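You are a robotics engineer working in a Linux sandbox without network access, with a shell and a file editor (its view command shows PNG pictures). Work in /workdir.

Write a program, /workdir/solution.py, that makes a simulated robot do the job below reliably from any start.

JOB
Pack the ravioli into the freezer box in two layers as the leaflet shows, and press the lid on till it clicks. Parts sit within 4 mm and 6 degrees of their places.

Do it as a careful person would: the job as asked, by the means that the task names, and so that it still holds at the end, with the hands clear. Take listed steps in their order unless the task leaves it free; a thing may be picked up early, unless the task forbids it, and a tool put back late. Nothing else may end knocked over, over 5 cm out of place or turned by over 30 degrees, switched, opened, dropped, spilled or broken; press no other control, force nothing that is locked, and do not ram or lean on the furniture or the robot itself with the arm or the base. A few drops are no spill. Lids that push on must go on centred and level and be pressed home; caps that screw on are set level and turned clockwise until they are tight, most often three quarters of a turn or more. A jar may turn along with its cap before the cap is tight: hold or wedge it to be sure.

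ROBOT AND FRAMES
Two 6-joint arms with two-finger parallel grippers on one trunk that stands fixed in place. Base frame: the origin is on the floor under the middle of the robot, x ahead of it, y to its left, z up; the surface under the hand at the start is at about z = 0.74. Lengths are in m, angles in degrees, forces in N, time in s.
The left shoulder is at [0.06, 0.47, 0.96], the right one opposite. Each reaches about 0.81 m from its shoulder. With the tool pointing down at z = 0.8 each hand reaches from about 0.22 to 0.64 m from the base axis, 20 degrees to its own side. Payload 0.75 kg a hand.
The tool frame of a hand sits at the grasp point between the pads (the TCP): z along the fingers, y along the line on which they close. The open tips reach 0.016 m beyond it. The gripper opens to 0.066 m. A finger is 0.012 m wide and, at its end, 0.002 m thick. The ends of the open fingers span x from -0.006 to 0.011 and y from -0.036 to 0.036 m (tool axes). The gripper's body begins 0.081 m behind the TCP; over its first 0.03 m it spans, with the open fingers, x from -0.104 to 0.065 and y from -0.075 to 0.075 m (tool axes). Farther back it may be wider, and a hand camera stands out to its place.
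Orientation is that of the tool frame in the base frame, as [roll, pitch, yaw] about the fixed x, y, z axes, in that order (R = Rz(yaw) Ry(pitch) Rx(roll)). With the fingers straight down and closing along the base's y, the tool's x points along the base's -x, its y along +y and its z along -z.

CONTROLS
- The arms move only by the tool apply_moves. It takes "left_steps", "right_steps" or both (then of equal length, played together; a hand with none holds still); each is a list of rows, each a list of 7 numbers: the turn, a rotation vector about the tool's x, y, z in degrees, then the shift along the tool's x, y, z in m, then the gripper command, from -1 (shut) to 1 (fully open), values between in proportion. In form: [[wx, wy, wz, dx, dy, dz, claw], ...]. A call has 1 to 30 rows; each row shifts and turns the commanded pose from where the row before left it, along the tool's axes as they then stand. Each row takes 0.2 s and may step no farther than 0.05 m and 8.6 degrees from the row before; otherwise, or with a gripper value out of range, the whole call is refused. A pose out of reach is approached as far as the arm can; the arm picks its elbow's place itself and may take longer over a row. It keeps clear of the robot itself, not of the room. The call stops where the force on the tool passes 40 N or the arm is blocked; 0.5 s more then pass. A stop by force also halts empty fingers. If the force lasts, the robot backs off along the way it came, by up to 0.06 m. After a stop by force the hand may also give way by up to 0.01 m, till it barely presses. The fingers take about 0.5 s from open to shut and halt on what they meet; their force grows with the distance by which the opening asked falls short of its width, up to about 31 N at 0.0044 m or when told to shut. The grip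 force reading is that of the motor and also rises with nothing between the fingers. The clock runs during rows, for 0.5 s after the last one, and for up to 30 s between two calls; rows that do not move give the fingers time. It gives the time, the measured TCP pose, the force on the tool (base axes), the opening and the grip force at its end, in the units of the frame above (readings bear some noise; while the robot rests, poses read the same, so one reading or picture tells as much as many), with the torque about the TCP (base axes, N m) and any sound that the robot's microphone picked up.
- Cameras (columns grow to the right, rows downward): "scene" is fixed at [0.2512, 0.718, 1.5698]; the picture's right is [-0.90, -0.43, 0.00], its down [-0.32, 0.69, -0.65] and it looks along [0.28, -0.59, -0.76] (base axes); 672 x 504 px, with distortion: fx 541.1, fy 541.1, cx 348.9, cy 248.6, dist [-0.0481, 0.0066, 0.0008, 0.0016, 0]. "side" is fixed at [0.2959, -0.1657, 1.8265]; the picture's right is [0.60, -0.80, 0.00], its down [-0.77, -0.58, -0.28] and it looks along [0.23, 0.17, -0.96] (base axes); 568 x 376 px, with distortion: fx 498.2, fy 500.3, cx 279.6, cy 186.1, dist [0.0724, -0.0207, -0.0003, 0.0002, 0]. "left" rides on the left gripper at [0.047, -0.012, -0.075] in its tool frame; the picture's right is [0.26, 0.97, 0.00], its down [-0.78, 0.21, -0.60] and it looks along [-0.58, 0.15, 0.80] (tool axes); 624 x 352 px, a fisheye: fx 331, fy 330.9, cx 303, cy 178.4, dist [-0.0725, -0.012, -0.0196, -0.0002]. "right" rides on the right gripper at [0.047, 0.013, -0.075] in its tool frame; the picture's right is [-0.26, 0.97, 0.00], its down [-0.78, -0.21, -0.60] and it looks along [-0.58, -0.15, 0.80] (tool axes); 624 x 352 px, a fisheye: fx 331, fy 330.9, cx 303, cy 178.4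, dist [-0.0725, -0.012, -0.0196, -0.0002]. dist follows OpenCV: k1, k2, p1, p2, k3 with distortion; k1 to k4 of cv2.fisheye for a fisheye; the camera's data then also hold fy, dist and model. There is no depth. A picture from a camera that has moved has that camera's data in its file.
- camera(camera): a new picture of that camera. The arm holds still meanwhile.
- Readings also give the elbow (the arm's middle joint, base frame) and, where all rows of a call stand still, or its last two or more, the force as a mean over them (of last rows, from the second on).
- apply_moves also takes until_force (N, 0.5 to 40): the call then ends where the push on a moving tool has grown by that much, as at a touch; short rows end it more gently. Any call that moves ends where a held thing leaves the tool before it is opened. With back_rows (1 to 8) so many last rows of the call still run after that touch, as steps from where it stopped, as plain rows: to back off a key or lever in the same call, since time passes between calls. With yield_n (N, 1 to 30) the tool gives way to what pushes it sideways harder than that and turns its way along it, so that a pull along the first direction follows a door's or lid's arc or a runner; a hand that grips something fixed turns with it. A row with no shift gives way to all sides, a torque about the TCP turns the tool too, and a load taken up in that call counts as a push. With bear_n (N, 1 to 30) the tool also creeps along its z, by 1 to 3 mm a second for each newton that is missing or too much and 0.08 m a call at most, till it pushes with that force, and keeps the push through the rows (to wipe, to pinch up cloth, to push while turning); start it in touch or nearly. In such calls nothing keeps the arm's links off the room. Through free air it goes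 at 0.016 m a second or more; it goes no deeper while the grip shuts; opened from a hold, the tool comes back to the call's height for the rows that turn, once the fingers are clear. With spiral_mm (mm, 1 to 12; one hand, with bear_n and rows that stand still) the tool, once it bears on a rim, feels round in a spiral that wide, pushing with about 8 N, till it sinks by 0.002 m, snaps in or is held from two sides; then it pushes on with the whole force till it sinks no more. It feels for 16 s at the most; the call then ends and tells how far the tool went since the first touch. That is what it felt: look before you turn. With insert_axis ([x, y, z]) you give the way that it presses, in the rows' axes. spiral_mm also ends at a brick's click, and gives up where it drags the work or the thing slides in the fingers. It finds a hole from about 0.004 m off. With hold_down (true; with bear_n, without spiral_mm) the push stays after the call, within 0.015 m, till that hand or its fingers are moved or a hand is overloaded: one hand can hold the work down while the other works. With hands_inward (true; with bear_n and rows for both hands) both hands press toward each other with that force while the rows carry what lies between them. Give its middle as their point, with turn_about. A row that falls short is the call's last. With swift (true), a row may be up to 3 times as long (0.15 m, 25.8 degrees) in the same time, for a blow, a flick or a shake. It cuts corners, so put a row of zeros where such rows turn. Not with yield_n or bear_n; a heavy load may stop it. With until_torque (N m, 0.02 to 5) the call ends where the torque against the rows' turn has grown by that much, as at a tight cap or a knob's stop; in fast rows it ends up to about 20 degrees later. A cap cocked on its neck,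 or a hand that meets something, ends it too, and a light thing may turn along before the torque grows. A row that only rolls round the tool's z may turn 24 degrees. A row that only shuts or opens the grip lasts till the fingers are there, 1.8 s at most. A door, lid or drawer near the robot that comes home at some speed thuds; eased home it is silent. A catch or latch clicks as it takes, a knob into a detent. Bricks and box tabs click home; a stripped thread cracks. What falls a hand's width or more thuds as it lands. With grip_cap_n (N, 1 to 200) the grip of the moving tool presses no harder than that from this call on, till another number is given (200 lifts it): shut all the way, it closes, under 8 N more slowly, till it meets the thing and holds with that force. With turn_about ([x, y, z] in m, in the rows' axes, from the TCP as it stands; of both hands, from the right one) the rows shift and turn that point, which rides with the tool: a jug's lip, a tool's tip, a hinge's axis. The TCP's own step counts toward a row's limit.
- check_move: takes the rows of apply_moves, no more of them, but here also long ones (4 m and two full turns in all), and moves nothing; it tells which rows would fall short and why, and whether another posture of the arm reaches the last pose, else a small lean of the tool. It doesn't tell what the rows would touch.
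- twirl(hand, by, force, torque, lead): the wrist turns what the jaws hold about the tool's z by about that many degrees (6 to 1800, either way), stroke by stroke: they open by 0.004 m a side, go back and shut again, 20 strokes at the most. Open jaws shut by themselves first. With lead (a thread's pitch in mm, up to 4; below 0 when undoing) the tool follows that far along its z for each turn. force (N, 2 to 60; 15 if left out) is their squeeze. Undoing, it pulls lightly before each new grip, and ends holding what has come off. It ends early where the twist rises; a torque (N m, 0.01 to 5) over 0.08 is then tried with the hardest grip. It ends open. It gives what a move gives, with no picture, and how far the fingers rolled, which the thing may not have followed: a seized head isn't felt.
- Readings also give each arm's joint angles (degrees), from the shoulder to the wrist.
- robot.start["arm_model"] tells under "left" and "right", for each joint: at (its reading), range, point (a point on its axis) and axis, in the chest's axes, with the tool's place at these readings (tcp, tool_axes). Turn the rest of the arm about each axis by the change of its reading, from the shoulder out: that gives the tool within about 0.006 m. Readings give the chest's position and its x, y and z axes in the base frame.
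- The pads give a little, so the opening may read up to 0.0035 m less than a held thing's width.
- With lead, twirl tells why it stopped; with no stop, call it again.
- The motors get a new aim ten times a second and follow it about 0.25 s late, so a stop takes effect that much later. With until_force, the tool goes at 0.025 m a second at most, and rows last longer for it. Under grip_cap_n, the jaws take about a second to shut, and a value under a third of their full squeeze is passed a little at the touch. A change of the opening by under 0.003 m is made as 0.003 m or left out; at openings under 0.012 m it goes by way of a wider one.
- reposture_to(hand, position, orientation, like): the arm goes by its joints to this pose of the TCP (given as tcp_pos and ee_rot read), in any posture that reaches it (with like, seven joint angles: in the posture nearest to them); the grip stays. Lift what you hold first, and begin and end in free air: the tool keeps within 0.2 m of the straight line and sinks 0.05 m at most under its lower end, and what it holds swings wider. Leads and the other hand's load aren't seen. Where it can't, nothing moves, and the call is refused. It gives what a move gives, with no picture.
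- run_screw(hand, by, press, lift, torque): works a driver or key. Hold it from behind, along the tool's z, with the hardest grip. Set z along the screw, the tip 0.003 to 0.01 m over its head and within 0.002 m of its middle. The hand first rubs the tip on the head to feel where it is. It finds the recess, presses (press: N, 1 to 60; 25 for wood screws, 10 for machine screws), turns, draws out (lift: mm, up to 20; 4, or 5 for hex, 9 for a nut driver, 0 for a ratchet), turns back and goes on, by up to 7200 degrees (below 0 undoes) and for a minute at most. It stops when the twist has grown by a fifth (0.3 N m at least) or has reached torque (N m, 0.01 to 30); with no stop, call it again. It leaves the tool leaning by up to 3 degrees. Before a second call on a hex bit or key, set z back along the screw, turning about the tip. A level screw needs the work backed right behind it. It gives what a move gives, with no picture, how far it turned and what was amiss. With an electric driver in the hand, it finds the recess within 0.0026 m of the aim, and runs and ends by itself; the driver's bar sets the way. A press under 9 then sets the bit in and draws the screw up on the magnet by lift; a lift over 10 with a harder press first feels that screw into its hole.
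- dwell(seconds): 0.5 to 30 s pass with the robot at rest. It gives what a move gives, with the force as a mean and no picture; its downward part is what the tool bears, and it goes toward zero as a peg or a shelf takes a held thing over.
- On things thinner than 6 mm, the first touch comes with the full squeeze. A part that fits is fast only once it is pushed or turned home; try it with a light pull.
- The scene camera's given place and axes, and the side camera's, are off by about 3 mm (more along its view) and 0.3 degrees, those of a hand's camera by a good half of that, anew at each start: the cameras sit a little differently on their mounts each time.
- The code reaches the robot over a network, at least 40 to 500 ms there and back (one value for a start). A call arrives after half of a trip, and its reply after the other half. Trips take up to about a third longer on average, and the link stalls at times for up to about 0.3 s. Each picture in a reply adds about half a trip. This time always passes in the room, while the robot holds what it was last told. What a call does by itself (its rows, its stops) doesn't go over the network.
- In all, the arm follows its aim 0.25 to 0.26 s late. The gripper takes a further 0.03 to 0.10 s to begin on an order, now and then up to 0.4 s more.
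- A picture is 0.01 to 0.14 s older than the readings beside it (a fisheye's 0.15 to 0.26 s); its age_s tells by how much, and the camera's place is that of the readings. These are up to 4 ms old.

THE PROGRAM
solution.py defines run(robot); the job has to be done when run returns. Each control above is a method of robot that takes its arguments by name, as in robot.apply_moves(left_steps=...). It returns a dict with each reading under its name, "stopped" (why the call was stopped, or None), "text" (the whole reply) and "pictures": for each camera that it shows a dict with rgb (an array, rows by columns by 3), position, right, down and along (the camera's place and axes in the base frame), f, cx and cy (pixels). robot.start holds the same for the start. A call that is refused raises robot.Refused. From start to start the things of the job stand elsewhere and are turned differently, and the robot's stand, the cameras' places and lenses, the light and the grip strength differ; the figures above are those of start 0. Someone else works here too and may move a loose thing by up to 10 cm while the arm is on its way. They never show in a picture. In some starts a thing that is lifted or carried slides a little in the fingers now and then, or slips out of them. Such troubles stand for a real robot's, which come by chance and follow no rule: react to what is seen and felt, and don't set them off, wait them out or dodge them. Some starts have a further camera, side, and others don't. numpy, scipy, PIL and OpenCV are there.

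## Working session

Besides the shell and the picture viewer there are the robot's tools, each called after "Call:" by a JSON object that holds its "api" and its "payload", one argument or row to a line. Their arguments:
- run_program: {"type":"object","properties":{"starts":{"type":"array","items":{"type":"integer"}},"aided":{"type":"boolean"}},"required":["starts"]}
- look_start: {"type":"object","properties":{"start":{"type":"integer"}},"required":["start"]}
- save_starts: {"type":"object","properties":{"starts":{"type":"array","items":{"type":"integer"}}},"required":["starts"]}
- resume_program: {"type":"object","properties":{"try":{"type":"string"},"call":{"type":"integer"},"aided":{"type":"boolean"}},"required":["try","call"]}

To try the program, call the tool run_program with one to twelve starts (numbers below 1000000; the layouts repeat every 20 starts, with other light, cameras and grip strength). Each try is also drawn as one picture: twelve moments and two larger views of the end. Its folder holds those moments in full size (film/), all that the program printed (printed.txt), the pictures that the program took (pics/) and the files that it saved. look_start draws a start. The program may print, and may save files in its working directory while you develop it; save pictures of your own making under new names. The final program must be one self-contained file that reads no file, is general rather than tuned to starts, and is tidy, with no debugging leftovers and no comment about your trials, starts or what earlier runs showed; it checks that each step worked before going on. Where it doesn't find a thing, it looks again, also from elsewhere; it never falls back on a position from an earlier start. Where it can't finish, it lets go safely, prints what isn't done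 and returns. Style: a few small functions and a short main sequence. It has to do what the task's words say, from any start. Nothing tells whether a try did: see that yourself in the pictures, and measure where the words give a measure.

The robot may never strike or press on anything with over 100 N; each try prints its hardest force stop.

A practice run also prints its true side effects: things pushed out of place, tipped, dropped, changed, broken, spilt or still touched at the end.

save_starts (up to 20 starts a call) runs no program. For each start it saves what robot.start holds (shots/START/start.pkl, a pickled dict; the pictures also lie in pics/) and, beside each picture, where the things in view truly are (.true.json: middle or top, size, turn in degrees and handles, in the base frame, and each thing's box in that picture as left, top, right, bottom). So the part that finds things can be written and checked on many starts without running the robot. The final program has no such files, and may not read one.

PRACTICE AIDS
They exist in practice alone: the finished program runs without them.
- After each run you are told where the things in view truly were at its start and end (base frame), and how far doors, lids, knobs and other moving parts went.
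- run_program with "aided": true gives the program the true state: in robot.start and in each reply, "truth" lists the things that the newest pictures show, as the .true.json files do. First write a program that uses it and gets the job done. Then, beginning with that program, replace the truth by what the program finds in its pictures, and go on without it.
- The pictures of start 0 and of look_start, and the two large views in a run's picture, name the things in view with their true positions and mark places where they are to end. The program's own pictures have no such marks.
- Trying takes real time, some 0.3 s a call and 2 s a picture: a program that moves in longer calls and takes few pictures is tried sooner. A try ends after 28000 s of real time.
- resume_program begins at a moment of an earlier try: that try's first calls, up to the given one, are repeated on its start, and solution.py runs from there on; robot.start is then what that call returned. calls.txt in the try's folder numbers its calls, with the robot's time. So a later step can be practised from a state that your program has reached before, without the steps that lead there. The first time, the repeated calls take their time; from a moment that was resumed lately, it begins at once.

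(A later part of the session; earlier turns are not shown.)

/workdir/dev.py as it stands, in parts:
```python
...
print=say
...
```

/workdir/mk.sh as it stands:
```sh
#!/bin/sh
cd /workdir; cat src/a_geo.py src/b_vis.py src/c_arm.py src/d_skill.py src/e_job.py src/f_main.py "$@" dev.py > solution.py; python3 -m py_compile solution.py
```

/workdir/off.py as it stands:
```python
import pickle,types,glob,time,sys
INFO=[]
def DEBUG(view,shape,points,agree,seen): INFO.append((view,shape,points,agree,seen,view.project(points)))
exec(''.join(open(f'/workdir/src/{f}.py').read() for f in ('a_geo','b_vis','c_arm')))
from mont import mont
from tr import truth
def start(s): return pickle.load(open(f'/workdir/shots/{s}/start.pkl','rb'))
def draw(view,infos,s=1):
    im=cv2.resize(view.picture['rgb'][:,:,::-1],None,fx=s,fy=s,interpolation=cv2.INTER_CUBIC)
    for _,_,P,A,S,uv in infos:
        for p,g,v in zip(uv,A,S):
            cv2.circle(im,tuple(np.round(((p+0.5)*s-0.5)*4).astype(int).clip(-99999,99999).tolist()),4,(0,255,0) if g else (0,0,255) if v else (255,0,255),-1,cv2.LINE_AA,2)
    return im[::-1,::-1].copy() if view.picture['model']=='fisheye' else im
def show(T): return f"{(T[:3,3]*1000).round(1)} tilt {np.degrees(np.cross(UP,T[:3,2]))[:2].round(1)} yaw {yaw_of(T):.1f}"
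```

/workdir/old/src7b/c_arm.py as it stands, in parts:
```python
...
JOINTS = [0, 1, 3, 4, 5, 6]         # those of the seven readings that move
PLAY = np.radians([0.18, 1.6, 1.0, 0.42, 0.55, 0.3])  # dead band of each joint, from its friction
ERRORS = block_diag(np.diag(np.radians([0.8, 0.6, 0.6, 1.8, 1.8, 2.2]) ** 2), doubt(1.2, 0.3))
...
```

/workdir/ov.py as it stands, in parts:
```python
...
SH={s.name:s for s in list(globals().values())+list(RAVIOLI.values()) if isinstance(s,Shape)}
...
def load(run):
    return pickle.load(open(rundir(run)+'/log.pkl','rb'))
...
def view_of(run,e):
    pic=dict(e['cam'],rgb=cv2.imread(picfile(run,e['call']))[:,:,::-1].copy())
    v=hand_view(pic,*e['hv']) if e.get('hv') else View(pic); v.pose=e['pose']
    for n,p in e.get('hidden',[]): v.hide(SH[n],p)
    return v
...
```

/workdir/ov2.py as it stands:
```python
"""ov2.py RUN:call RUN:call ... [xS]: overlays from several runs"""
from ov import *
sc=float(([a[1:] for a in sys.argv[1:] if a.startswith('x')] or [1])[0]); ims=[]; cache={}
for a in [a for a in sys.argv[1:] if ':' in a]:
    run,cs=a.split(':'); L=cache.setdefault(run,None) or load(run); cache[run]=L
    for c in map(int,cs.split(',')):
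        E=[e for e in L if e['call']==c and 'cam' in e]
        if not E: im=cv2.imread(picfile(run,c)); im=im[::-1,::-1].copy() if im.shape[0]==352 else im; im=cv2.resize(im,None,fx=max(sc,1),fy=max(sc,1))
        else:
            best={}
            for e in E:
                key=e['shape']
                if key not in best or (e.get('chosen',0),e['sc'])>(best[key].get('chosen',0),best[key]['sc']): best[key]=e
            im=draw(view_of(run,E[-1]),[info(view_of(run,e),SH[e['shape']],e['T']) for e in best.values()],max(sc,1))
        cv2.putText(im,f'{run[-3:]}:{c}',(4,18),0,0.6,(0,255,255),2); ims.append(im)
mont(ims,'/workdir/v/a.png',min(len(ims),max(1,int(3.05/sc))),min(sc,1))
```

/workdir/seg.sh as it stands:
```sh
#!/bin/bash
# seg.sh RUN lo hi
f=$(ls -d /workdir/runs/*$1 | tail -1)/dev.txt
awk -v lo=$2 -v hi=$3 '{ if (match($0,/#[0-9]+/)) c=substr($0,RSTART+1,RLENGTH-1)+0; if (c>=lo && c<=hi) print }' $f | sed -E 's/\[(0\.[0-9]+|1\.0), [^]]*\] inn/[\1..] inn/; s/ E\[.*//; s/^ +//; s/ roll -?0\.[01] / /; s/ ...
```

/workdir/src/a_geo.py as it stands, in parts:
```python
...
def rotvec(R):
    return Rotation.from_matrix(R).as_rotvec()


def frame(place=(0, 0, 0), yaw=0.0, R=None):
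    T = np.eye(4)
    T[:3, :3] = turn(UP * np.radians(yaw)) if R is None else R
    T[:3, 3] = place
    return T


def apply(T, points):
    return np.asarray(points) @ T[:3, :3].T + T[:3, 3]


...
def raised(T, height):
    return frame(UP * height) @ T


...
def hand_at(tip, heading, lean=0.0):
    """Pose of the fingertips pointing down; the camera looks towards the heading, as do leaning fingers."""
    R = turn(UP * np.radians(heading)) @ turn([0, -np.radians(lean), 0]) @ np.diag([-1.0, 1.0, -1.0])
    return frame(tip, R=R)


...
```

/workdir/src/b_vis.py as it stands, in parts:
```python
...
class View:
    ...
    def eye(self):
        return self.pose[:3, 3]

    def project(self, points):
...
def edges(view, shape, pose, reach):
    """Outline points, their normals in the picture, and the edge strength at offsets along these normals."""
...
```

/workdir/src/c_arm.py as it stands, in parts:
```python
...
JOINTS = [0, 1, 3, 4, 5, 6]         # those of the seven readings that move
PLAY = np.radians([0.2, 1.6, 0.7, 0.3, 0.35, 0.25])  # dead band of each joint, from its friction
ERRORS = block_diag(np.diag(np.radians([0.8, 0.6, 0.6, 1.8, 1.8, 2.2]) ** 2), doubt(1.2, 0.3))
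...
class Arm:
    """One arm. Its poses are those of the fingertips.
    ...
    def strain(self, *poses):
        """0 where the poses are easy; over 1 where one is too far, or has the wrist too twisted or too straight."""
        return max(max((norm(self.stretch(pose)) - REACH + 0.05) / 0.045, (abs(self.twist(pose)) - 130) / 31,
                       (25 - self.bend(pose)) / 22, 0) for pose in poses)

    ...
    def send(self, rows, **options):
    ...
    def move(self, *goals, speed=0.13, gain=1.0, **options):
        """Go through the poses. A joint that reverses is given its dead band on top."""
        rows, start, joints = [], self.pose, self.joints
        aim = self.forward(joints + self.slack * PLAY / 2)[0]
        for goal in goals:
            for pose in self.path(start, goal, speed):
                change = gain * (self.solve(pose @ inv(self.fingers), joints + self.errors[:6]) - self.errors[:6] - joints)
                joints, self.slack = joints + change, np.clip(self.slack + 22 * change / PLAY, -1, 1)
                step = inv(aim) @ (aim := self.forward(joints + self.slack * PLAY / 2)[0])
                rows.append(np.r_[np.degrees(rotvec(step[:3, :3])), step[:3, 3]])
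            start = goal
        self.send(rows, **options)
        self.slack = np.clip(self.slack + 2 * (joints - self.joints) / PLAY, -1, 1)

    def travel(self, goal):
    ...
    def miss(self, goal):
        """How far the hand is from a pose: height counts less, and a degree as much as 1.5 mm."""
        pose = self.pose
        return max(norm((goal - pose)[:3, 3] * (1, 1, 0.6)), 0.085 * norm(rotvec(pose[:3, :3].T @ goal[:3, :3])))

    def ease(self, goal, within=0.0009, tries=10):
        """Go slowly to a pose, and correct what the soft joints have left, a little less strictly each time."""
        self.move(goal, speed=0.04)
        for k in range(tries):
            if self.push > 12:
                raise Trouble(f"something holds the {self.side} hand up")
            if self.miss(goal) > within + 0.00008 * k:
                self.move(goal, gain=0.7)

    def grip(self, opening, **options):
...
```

```bash
cd /workdir && ./seg.sh 022_start132 1 37 170; python3 ov2.py 022_start132:14,20,22,24 022_start123:72,74; echo; ./seg.sh 022_start150 56 76 200
```

```text
mv#1 l to [424.4 252.8 959. ] hd -30.8 lean -0.0 off [-1.6 0.4 -4.4] r[ 0.1 0.9 -0.1] F[-3.2, 2.7, -0.6] st 0.00
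== room for the hands call 1 clock 2.3
mv#2 r to [ 471.6 -381. 897.8] hd 12.2 lean -0.0 off [-3. 1.8 -4.6] r[ 0.8 1.1 -0.2] F[-3.2, -0.9, -0.1] st 0.00
spot#3 lid [ 552.2 -361.7 752. ] y90.8 [0.95] inn[16.7 8.4 -0.2] v1.1 
mv#4 r to [ 552.2 -361.7 821. ] hd -89.2 lean -0.0 off [ 1.1 -0.5 -3.2] r[-0. 0.3 0.1] F[0.8, 0.7, 1.8] st 0.00
spot#5 lid [ 555.1 -360.9 752. ] y91.1 [0.76] inn[0.7 1.2 1.8] v1.3 
mv#6 r to [ 555.1 -360.9 784. ] hd -88.9 lean -0.0 off [-2.3 -0.5 -5.4] r[0. 0.8 0. ] F[1.9, -0.2, 1.6] st 0.00
spot#7 lid [ 555.3 -361.1 752. ] y91.2 [0.75] inn[0.2 0.1 0.1] v1.3 
mv#8 r to [ 555.3 -361.1 766. ] hd -88.8 lean -0.0 off [-3. -0.4 -3.7] r[ 0. 0.8 -0.2] F[-2.1, -0.1, 6.6] st 0.00
mv#9 r to [ 555.3 -361.1 766. ] hd -88.8 lean -0.0 off [-0.6 0.5 -2.7] r[0.2 0.3 0.1] F[-2.5, -1.0, -2.0] st 0.00
mv#10 r to [ 555.3 -361.1 766. ] hd -88.8 lean -0.0 off [ 0.3 -0.6 -2.2] r[-0.1 0.1 -0. ] F[4.5, 0.9, -1.4] st 0.00
grip#11 right 0.0000 {'grip_cap_n': 31} -> w 0.0133 F 26.6 at [ 555.3 -361.4 763.7] hd -88.9 lean 0.1 roll -0.2
!! call 12 stopped: stopped in row 16 (right hand): the held thing left the tool; the commanded pose is now the measured one
the lid slipped out of the fingers
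grip#13 right 0.0050 {} -> w 0.0061 F 0.2 at [ 494.5 -531. 853. ] hd -37.6 lean 0.1 roll 0.2
mv#14 r to [ 494.5 -531. 855. ] hd -37.6 lean 0.1 roll 0.2 off [ 0.6 -0.1 4.7] r[-0.1 -0.4 -0. ] F[-0.7, 0.4, -2.7] st 0.00
grip#15 right 0.0660 {} -> w 0.0661 F 0.0 at [ 495.8 -531.3 861.9] hd -37.7 lean 0.5 roll 0.4
mv#16 l to [424.4 252.8 959. ] hd -30.8 lean -0.0 off [ 1.1 -1. 2.6] r[-0.6 -0.2 0. ] F[2.6, -3.1, 0.7] st 0.00
mv#17 r to [ 461.8 -151. 905. ] hd 38.4 lean -0.0 off [-0.5 -2.8 -2.6] r[-1.4 -0.9 0.2] F[-3.8, -4.5, -1.6] st 0.00
spot#18 box [ 525.1 -100.5 751.8] y90.9 [0.66..] inn[ 7.1 5.9 -0.9] v0.8 TRUE [ 525 -100 779] y-90 t0
mv#19 r to [ 438.5 -523. 872.6] hd -8.0 lean -0.0 off [ 0.4 4.2 -2.2] r[ 1.2 -0.1 0.2] F[-3.2, 0.8, -0.8] st 0.00
spot#20 lid NOT SEEN [ 494.2 -530.8 752. ] y142.4 [0.54..] inn[ 8.4 -6.4 -0. ] vinf 
mv#21 r to [ 439.2 -572.3 899.6] hd 37.0 lean -0.0 off [ 0.8 -0.3 -1.9] r[ 0.2 -0.4 -0.1] F[-0.6, 1.0, -2.8] st 0.00
spot#22 lid [ 498.2 -506.6 752.3] y133.2 [0.72..] inn[ 6.7 29.1 1.4] v0.9 
mv#23 r to [ 498.2 -506.6 821.3] hd -46.8 lean -0.0 off [-0.8 0.1 -0.5] r[ 0.1 0.5 -0.3] F[0.2, -0.2, 1.3] st 0.00
spot#24 lid NOT SEEN [ 498.2 -506.6 752.3] y133.2 [0.22..] inn[-0.4 0.1 -0.2] v0.9 
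the lid is not where it was
grip#25 right 0.0711 {} -> w 0.0661 F 0.1 at [ 497. -506.2 820.5] hd -47.0 lean -0.4 roll -0.3
mv#26 r to [ 497. -506.2 854.4] hd -47.0 lean -0.4 roll -0.3 off [-0.5 0.3 -1.6] r[ 0. 0.1 -0.1] F[0.5, 0.2, -3.0] st 0.00
grip#27 right 0.0660 {} -> w 0.0661 F 0.0 at [ 496.8 -505.8 853.3] hd -47.1 lean -0.4 roll -0.2
mv#28 l to [424.4 252.8 959. ] hd -30.8 lean -0.0 off [-0.2 0.7 -1.5] r[0.3 0.1 0. ] F[0.3, -0.2, 1.4] st 0.00
mv#29 r to [ 469.2 -144.9 905. ] hd 38.5 lean -0.0 off [ 1.1 -3.7 -7.2] r[-1.2 -0.1 -0.1] F[-5.3, -4.8, -1.0] st 0.07
spot#30 box [ 527.8 -103.9 751.7] y91.6 [0.67..] inn[ 3.4 -4.5 -0.7] v0.8 TRUE [ 525 -100 779] y-90 t0
mv#31 r to [ 442.2 -501.9 872.6] hd -4.8 lean -0.0 off [-1.1 3. -3.3] r[0.7 0. 0.2] F[4.2, -0.1, 0.1] st 0.00
spot#32 lid NOT SEEN [ 498.2 -506.6 752. ] y133.2 [0.51..] inn[3.1 1.7 0.4] vinf 
mv#33 r to [ 445.6 -551.1 899.6] hd 40.2 lean -0.0 off [-1.8 0.8 -3.6] r[ 0.5 0.5 -0.2] F[-0.3, 1.4, -2.4] st 0.00
spot#34 lid [ 498.6 -506. 752.3] y133.5 [0.68..] inn[1.3 1.5 1. ] v0.9 
mv#35 r to [ 498.6 -506. 821.3] hd -46.5 lean -0.0 off [ 1. -0.9 0.5] r[-0.2 0.2 0. ] F[0.5, -0.3, 2.0] st 0.00
spot#36 lid NOT SEEN [ 498.6 -506. 752.3] y133.5 [0.22..] inn[-0.2 0.2 -0.1] v0.9 
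the lid is not where it was
grip#37 right 0.0711 {} -> w 0.0661 F 0.1 at [ 499.1 -506.8 821.1] hd -46.5 lean 0.0 roll -0.2

mv#56 r to [ 592.6 -255. 767.7] hd 88.6 lean 25.2 off [ 0.5 -0.7 0.3] r[ 0.2 0. -0.2] F[-1.0, -1.3, 3.3] st 0.00
grip#57 right 0.0142 {} -> w 0.0141 F 0.1 at [ 592.4 -255.8 765.5] hd 88.4 lean 25.4 roll 0.3
mv#58 r to [ 592.4 -255.8 835.5] hd 88.4 lean 25.4 roll 0.3 off [-0.1 1.2 -0.8] r[0.3 0. 0.3] F[1.2, 0.8, -2.7] st 0.08
grip#59 right 0.0660 {} -> w 0.0659 F 0.1 at [ 592.9 -254.4 838. ] hd 88.5 lean 25.6 roll 0.5
spot#60 box [ 592.1 -254.1 751.3] y88.4 [0.56..] inn[-0.9 2.9 -0.1] v1.1 TRUE [ 585 -250 779] y-91 t0
spot#60 long divider [ 593.7 -257.4 753.8] t[-0.2 -2.4] y88.0 [0.55..] inn[ 0.5 0.3 -1.6] v8.4 TRUE [ 585 -251 767] y-91 t0
mv#61 r to [ 541.5 -307.6 861.9] hd -2.0 lean -0.0 off [ 2. -0.7 -1. ] r[ 0.2 -0.3 0.1] F[-4.1, -0.9, 0.5] st 0.00
spot#62 box [ 592.4 -255.4 751.4] y88.5 [0.8] inn[ 0.4 -1.6 -0.1] v0.5 TRUE [ 585 -250 779] y-91 t0
spot#62 long divider NOT SEEN [ 593.7 -257.4 753.8] t[-0.2 -2.4] y88.0 [0.27..] inn[-0.1 -0.5 0.9] v8.4 TRUE [ 585 -251 767] y-91 t0
the long divider is not where it was
mv#63 l to [465.5 374.1 959. ] hd -13.3 lean -0.0 off [ 1.4 -0. -1.5] r[-0.3 0.1 0.2] F[3.9, -2.3, -0.3] st 0.00
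mv#64 r to [ 540.2 -276.5 872.6] hd 22.0 lean -0.0 off [ 0.3 -2.3 -1.2] r[-0.2 0.2 -0.6] F[-4.6, -2.7, -1.3] st 0.00
spot#65 box [ 592.4 -255.9 751.8] y88.6 [0.79..] inn[-0.1 -0.5 -0.4] v0.7 TRUE [ 585 -250 779] y-91 t0
mv#66 r to [ 541.5 -307.6 863.8] hd -2.0 lean -0.0 off [-1.2 0.9 -1.4] r[ 0.2 0.5 -0.3] F[6.3, 2.6, -0.2] st 0.00
spot#67 long divider NOT SEEN [ 593.7 -257.4 755.8] y88.0 [0.29..] inn[-0.4 1.4 -1.1] vinf TRUE [ 585 -251 767] y-91 t0
mv#68 r to [ 545.8 -352.3 890.8] hd 43.0 lean -0.0 off [-0.8 0. -0.4] r[ 0.1 -0.2 -0.1] F[6.8, 2.2, -0.4] st 0.00
spot#69 long divider NOT SEEN [ 593.7 -257.4 755.8] y88.0 [0.35..] inn[-0.5 5.3 -0.5] vinf TRUE [ 585 -251 767] y-91 t0
mv#70 r to [ 548.9 -263.3 890.8] hd -47.0 lean -0.0 off [-2.3 -1.8 0.1] r[ 0.1 0.6 -0.3] F[-5.1, -2.5, -1.8] st 0.11
spot#71 long divider NOT SEEN [ 593.7 -257.4 755.8] y88.0 [0.42..] inn[-0.7 3.2 -1. ] vinf TRUE [ 585 -251 767] y-91 t0
mv#72 r to [ 504. -337.9 953.8] hd 18.0 lean -0.0 off [-2.7 0.4 2.4] r[ 0. 0.2 -0.1] F[5.3, 2.6, 1.7] st 0.00
spot#73 long divider NOT SEEN [ 593.7 -257.4 755.8] y88.0 [0.33..] inn[-0.6 0.1 -0.6] vinf TRUE [ 585 -251 767] y-91 t0
mv#74 r to [ 506.2 -274.7 953.8] hd -22.0 lean -0.0 off [-1.7 0.2 0.3] r[0. 0.1 0.3] F[-5.6, -2.2, -1.7] st 0.00
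spot#75 long divider NOT SEEN [ 593.7 -257.4 755.8] y88.0 [0.35..] inn[-0.2 2.4 -1.3] vinf TRUE [ 585 -251 767] y-91 t0
the long divider was not found
mv#76 l to [465.5 374.1 959. ] hd -13.3 lean -0.0 off [-0.6 1.3 -0.4] r[-0.1 0.1 0.2] F[4.6, -1.6, 0.3] st 0.00[ WARN:0@0.338] global loadsave.cpp:275 findDecoder imread_('/workdir/runs/022_start132/p0014.png'): can't open/read file: check file path/integrity
Traceback (most recent call last):
  File "/workdir/ov2.py", line 8, in <module>
    if not E: im=cv2.imread(picfile(run,c)); im=im[::-1,::-1].copy() if im.shape[0]==352 else im; im=cv2.resize(im,None,fx=max(sc,1),fy=max(sc,1))
                                                                        ^^^^^^^^
AttributeError: 'NoneType' object has no attribute 'shape'
```

View /workdir/v/a.png

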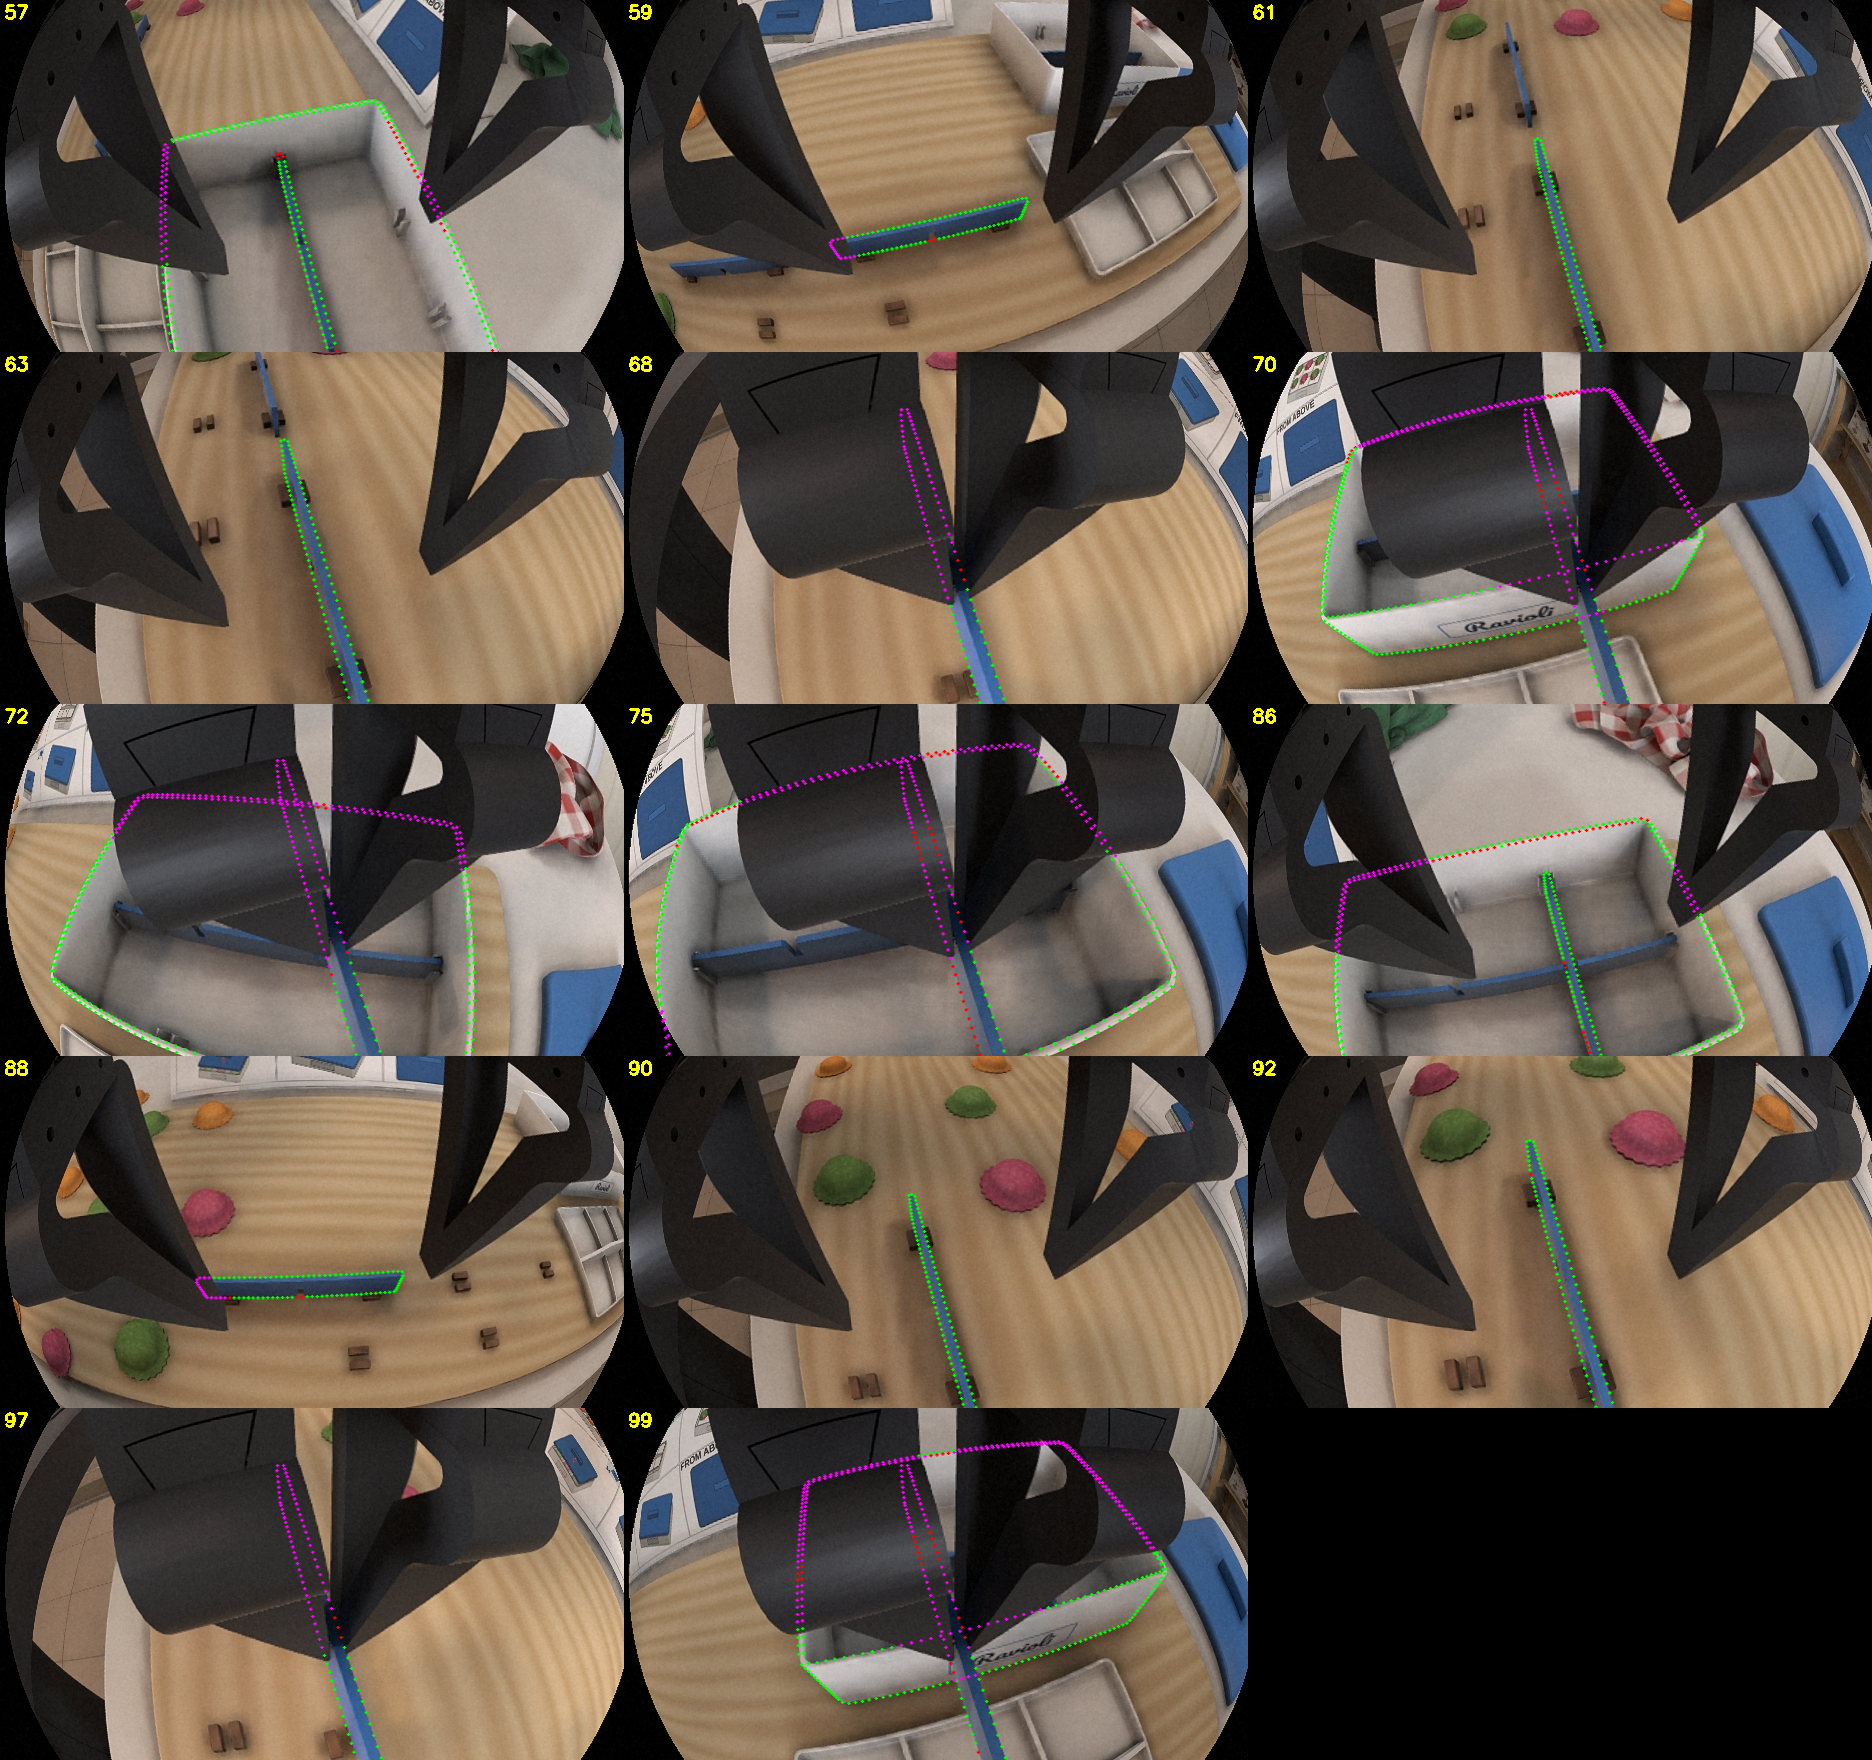

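```bash
cd /workdir && rm v/a.png; python3 ov2.py 022_start132:20,22,24 022_start123:78,80,82 022_start150:60,62,67; for s in 138 139 140 120; do grep "spot#.*divider" runs/022_start$s/dev.txt | grep "TRUE.* 767" | sed -E 's/\[(0\.[0-9]+|1\.0), [^]]*\] inn/[\1..] inn/; s/ +/ /g' | cut -c1-140;  grep misfit runs/022_start$s/dev.txt | grep -v "[0-9][0-9][0-9]\.[0-9]* "; done
```

```text
 spot#65 long divider [ 549.3 -247.1 754.5] t[-0. -1.8] y88.9 [0.78] inn[ 1.6 0.6 -0.9] v6.6 TRUE [ 559 -255 767] y-91 t0
 spot#67 long divider [ 549.3 -247.1 754.4] t[-0.2 -1.8] y88.9 [0.35..] inn[-0. -0.1 -0.1] v2.0 TRUE [ 559 -255 767] y-91 t0
 spot#97 short divider [ 550.8 -282. 754.6] t[-2.2 -0. ] y-0.8 [0.96] inn[ 1.6 -1.2 -0.9] v5.3 TRUE [ 561 -288 767] y179 t0
 spot#99 short divider [ 550.4 -281.9 755.7] t[-2.2 0.2] y-0.8 [0.41..] inn[-0.4 0.2 1.1] v2.0 TRUE [ 561 -288 767] y179 t0
 spot#127 short divider [ 554.2 -219.2 754.3] t[-2.4 0.1] y-1.4 [0.76] inn[ 1. -1.6 -1.2] v7.2 TRUE [ 564 -225 767] y179 t0
 spot#129 short divider [ 553.3 -219.1 755.1] t[-2.1 0. ] y-1.4 [0.44..] inn[-0.9 0.3 0.8] v2.0 TRUE [ 564 -225 767] y179 t0
misfit long divider [ 0.7 -1.  -1. ] t[-1.8  0.2] y-0.1
misfit short divider [-0.   1.7  0.2] t[ 2.2 -0.2] y180.0
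misfit short divider [-0.9  0.8 -0.4] t[ 2.1 -0. ] y179.7
 spot#79 long divider [ 560.5 -300.1 754.8] t[ 0. -1.5] y92.0 [0.79] inn[ 1.5 -0.4 -0.9] v6.0 TRUE [ 564 -299 767] y-88 t0
 spot#81 long divider [ 560.5 -300.2 755. ] t[ 0. -1.4] y92.0 [0.41..] inn[-0. -0.1 0.1] v1.9 TRUE [ 564 -299 767] y-88 t0
 spot#111 short divider [ 562.3 -334.4 755. ] t[-1.7 -0.1] y2.0 [0.94] inn[ 0.9 -0.8 -0.8] v5.3 TRUE [ 568 -332 767] y-178 t0
 spot#113 short divider [ 561.3 -334.4 755.7] t[-1.7 -0. ] y1.9 [0.39..] inn[-1. 0.1 0.6] v2.4 TRUE [ 568 -332 767] y-178 t0
 spot#144 short divider [ 564.8 -273.7 754.8] t[-1.9 -0. ] y1.1 [0.86] inn[ 0.7 -1. -1. ] v6.4 TRUE [ 570 -270 767] y-179 t0
 spot#146 short divider [ 562.3 -273.6 757.1] t[-1.9 -0.1] y1.0 [0.39..] inn[-2.6 0.2 2.3] v2.5 TRUE [ 570 -270 767] y-179 t0
misfit long divider [ 0.9 -1.7 -0.8] t[-1.5  0.1] y0.2
misfit short divider [ 1.7  1.1 -0. ] t[ 1.8 -0. ] y179.6
misfit short divider [3.9 0.8 1.3] t[2.  0.1] y179.9
 spot#73 long divider [ 597.4 -298. 754.3] t[0. 1.9] y90.0 [0.85] inn[-1. 0.3 -1.1] v5.8 TRUE [ 589 -298 767] y-90 t0
 spot#75 long divider [ 597.8 -296.4 756.3] t[0.1 1.4] y90.0 [0.34..] inn[0.4 1.7 2. ] v2.0 TRUE [ 589 -298 767] y-90 t0
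 spot#101 short divider [ 597.6 -329.3 754.3] t[-2.2 -0. ] y-0.6 [0.96] inn[ 0.6 -0.7 -1.1] v5.4 TRUE [ 588 -328 767] y179 t0
 spot#103 short divider [ 596.5 -329.2 755.6] t[-2.1 -0. ] y-0.6 [0.38..] inn[-1.2 0.2 1.3] v2.6 TRUE [ 588 -328 767] y179 t0
 spot#133 short divider [ 597.5 -268. 753.9] t[-2.8 0.1] y-0.5 [0.83] inn[ 1. -1.7 -1.7] v7.5 TRUE [ 586 -267 767] y180 t0
 spot#135 short divider [ 594.3 -267.7 756.1] t[-2.7 -0.2] y-0.5 [0.41..] inn[-3.3 0.5 2.2] v2.2 TRUE [ 586 -267 767] y180 t0
misfit long divider [1.3 1.7 1. ] t[ 1.4 -0. ] y0.5
misfit short divider [1.2 0.4 0.3] t[2.2 0. ] y179.9
misfit short divider [3.  1.1 0.4] t[2.8 0.2] y179.9
 spot#64 long divider [ 598.6 -295.6 755.1] t[-0. 0.9] y89.5 [0.79] inn[-0.1 -0.9 -0.4] v5.4 TRUE [ 590 -297 767] y-91 t0
 spot#66 long divider [ 598.7 -295.2 755.5] t[-0.1 0.7] y89.5 [0.34..] inn[0.1 0.4 0.4] v2.0 TRUE [ 590 -297 767] y-91 t0
 spot#95 short divider [ 600.1 -329. 754. ] t[-2.9 -0. ] y-0.4 [0.95] inn[ 0.6 -1.4 -1.5] v5.3 TRUE [ 592 -329 767] y179 t0
 spot#97 short divider [ 597.8 -328.7 756.5] t[-2.7 -0.1] y-0.4 [0.4..] inn[-2.3 0.4 2.5] v2.4 TRUE [ 592 -329 767] y179 t0
 spot#158 short divider [ 599.4 -268.9 753.2] t[-3.4 0.1] y0.3 [0.62..] inn[-0.3 -1.8 -2.6] v7.5 TRUE [ 591 -269 767] y-179 t0
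 spot#160 short divider [ 595.3 -268.4 756.8] t[-2.9 -0.2] y0.3 [0.4..] inn[-4.2 0.8 3.6] v2.5 TRUE [ 591 -269 767] y-179 t0
misfit long divider [ 1.1  0.  -0. ] t[0.7 0.1] y-0.4
misfit short divider [2.5 1.4 1. ] t[2.8 0. ] y179.6
misfit short divider [3.7 1.9 0.9] t[2.9 0.2] y179.8
```

View /workdir/v/a.png

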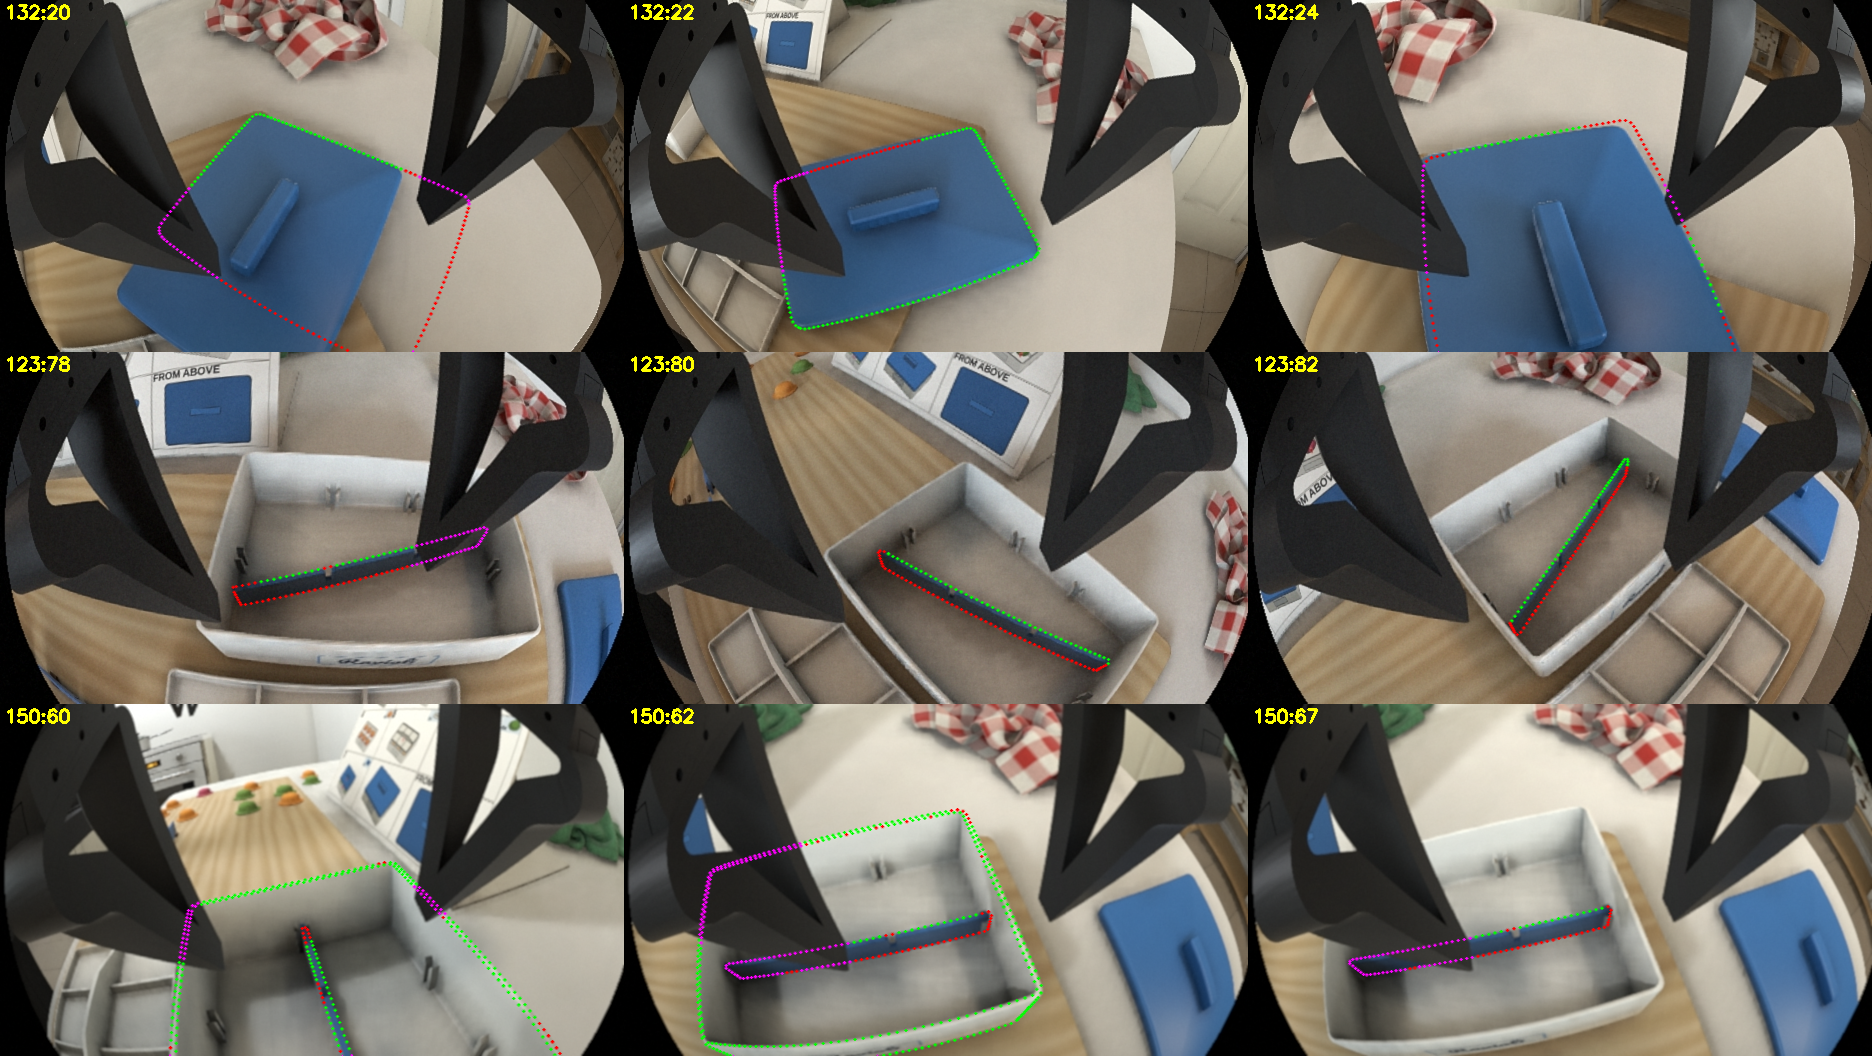

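```bash
cd /workdir && cat > t48.py <<'EOF'
from ov import *
np.set_printoptions(linewidth=200,suppress=True,precision=2)
for run,call in (('022_start123',80),('022_start150',62),('022_start140',103),('022_start139',113)):
    L=load(run); e=[e for e in L if e['call']==call and 'divider' in e['shape']][0]; v=view_of(run,e)
    P,ac,st,seen=edges(v,SH[e['shape']],e['T'],3); z=apply(inv(e['T']),P)[:,2]
    for nm,sel in (('bottom',(z<0.001)&seen),('top',(z>0.021)&seen)):
        lines=v.project(P[sel])[:,None]+np.arange(-5,5.1,1)[:,None]*ac[sel][:,None]
        rgb=cv2.remap(v.rgb,lines.astype(np.float32),None,cv2.INTER_LINEAR); lg=cv2.remap(v.log.astype(np.float32),lines.astype(np.float32),None,cv2.INTER_LINEAR)
        print(run,nm,'in',rgb[:,0].mean(0).round(),'out',rgb[:,-1].mean(0).round(),'\n  blue',(lg@(-0.6,0,0.6)).mean(0),'\n  cool',(np.exp(lg)@(-0.8,0,0.8)).mean(0))
EOF
python3 t48.py
```

```text
022_start123 bottom in [42. 45. 51.] out [80. 69. 59.] 
  blue [ 0.1   0.09  0.08  0.06  0.   -0.06 -0.11 -0.14 -0.15 -0.15 -0.15] 
  cool [ 0.04  0.04  0.03  0.02  0.   -0.03 -0.05 -0.07 -0.08 -0.08 -0.08]
022_start123 top in [45. 56. 70.] out [103.  94.  84.] 
  blue [ 0.23  0.29  0.32  0.3   0.21  0.09 -0.01 -0.07 -0.1  -0.1  -0.1 ] 
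  cool [ 0.11  0.15  0.18  0.17  0.13  0.05 -0.01 -0.05 -0.07 -0.07 -0.07]
022_start150 bottom in [49. 64. 82.] out [113. 114. 110.] 
  blue [0.31 0.31 0.3  0.28 0.23 0.16 0.1  0.07 0.05 0.04 0.04] 
  cool [0.14 0.14 0.13 0.12 0.1  0.08 0.06 0.04 0.03 0.03 0.03]
022_start150 top in [ 55.  78. 104.] out [150. 150. 142.] 
  blue [0.38 0.41 0.41 0.38 0.29 0.19 0.11 0.06 0.04 0.03 0.03] 
  cool [0.2  0.23 0.25 0.24 0.2  0.15 0.09 0.05 0.03 0.03 0.02]
022_start140 bottom in [65. 74. 82.] out [102. 100.  94.] 
  blue [0.18 0.18 0.16 0.12 0.08 0.04 0.02 0.01 0.   0.   0.  ] 
  cool [ 0.08  0.08  0.07  0.06  0.04  0.02  0.01  0.    0.    0.   -0.  ]
022_start140 top in [ 61.  81. 103.] out [138. 139. 136.] 
  blue [0.33 0.38 0.41 0.38 0.3  0.19 0.11 0.06 0.04 0.04 0.04] 
  cool [0.17 0.23 0.26 0.26 0.21 0.15 0.08 0.05 0.03 0.03 0.03]
022_start139 bottom in [54. 56. 60.] out [78. 70. 64.] 
  blue [0.19 0.19 0.17 0.14 0.1  0.06 0.04 0.02 0.02 0.02 0.02] 
  cool [0.09 0.09 0.08 0.06 0.05 0.03 0.02 0.01 0.01 0.01 0.01]
022_start139 top in [52. 63. 78.] out [105.  96.  89.] 
  blue [0.34 0.39 0.41 0.38 0.3  0.2  0.11 0.06 0.04 0.03 0.03] 
  cool [0.19 0.24 0.27 0.26 0.21 0.14 0.08 0.04 0.02 0.02 0.02]
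```

```bash
cd /workdir && python3 - <<'EOF'
def sub(f,a,b):
    s=open(f).read(); assert s.count(a)==1,(f,a,s.count(a)); open(f,'w').write(s.replace(a,b))
B='src/b_vis.py'; C='src/c_arm.py'; D='src/d_skill.py'; E='src/e_job.py'; F='src/f_main.py'
sub(C,"PLAY = np.radians([0.2, 1.6, 0.7, 0.3, 0.35, 0.25])","PLAY = np.radians([0.18, 1.6, 1.0, 0.42, 0.55, 0.3])")
sub(C,'''        self.send(rows, **options)
        self.slack = np.clip(self.slack + 2 * (joints - self.joints) / PLAY, -1, 1)
''','''        self.send(rows, **options)
        return self.joints - joints
''')
sub(C,'''        """Go through the poses. A joint that reverses is given its dead band on top."""''','''        """Go through the poses; a joint that reverses is given its dead band on top. Gives the joints' overshoot."""''')
sub(C,'''                self.move(goal, gain=0.7)
''','''                overshoot = self.move(goal, gain=0.7)
                self.slack = np.clip(self.slack - 2 * overshoot / PLAY, -1, 1)
''')
EOF
cat > x3.py <<'EOF'


import pickle
P0=PLAY.copy(); P1=np.radians([0.2,1.6,0.7,0.3,0.35,0.25]); P2=P0*0.8
V={'now':(0,P0,P0,0.7),'corr':(1,P0,P0,0.7),'corrP1':(1,P1,P1,0.7),'corrg.9':(1,P0,P0,0.9),'corrP0P2':(1,P0,P2,0.8),'corrP0P1':(1,P0,P1,0.8)}
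def run(robot):
    global PLAY
    arm=Arm(robot,'right',np.eye(4)); out=[]; rng=np.random.default_rng(int(robot.start['right_tcp_pos'][0]*1e4))
    for k in range(8):
        hd=rng.choice([0,-45,45,135,-135,170]); tip=np.array((rng.uniform(0.46,0.62),rng.uniform(-0.45,-0.22),0.86))
        G=hand_at(tip,hd,-17)
        if arm.strain(G)>0.9: G=hand_at(tip,135,-17)
        for name,(upd,p0,p1,gain) in V.items():
            PLAY=p0
            arm.move(frame((-0.08,0.1,0.07))@G@frame(rng.normal(0,0.01,3)),raised(G,0.06)); arm.move(raised(G,0.02),speed=0.04); arm.move(G,speed=0.04); E=[]
            def err(): p=arm.pose; return np.r_[(p-G)[:3,3]*1000,np.degrees(rotvec(p[:3,:3]@G[:3,:3].T))]
            PLAY=p1
            for t in range(10):
                E.append(err())
                if arm.miss(G)<0.0009+0.00008*t: break
                o=arm.move(G,gain=gain)
                if upd: arm.slack=np.clip(arm.slack-2*o/PLAY,-1,1)
            else: E.append(err())
            arm.send(np.zeros((2,6))); out.append((name,np.array(E),err()))
    pickle.dump(out,open('ease.pkl','wb'))
EOF
cat src/a_geo.py src/b_vis.py src/c_arm.py x3.py > solution.py; cat t39.py
```

```text
import pickle,glob,sys,numpy as np
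from numpy.linalg import norm
np.set_printoptions(suppress=True,linewidth=220,precision=2)
R={}
for d in sorted(glob.glob(f'runs/{sys.argv[1]}*')):
    for name,E,F in pickle.load(open(d+'/ease.pkl','rb')): R.setdefault(name,[]).append((E,F))
for name,L in R.items():
    n=np.array([len(E)-1 for E,F in L]); e=np.array([E[-1] for E,F in L]); f=np.array([F for E,F in L]); first=np.array([E[0] for E,F in L])
    allc=np.vstack([E[1:] for E,F in L if len(E)>1])
    rms=lambda a:np.sqrt((a**2).sum(1).mean())
    print(f'{name:9s} tries {n.mean():.1f} hit5 {(n==5).sum():2d} first xy {rms(first[:,:2]):.2f} | corr xy {rms(allc[:,:2]):.2f} max {norm(allc[:,:2],axis=1).max():.1f} z {rms(allc[:,2:3]):.2f} | end xy {rms(e[:,:2]):.2f} max {norm(e[:,:2],axis=1).max():.1f} rot {rms(e[:,3:]):.2f} | settled xy {rms(f[:,:2]):.2f} max {norm(f[:,:2],axis=1).max():.1f} z {rms(f[:,2:3]):.2f} | drift {rms((f-e)[:,:2]):.2f} {rms((f-e)[:,2:3]):.2f}')
```

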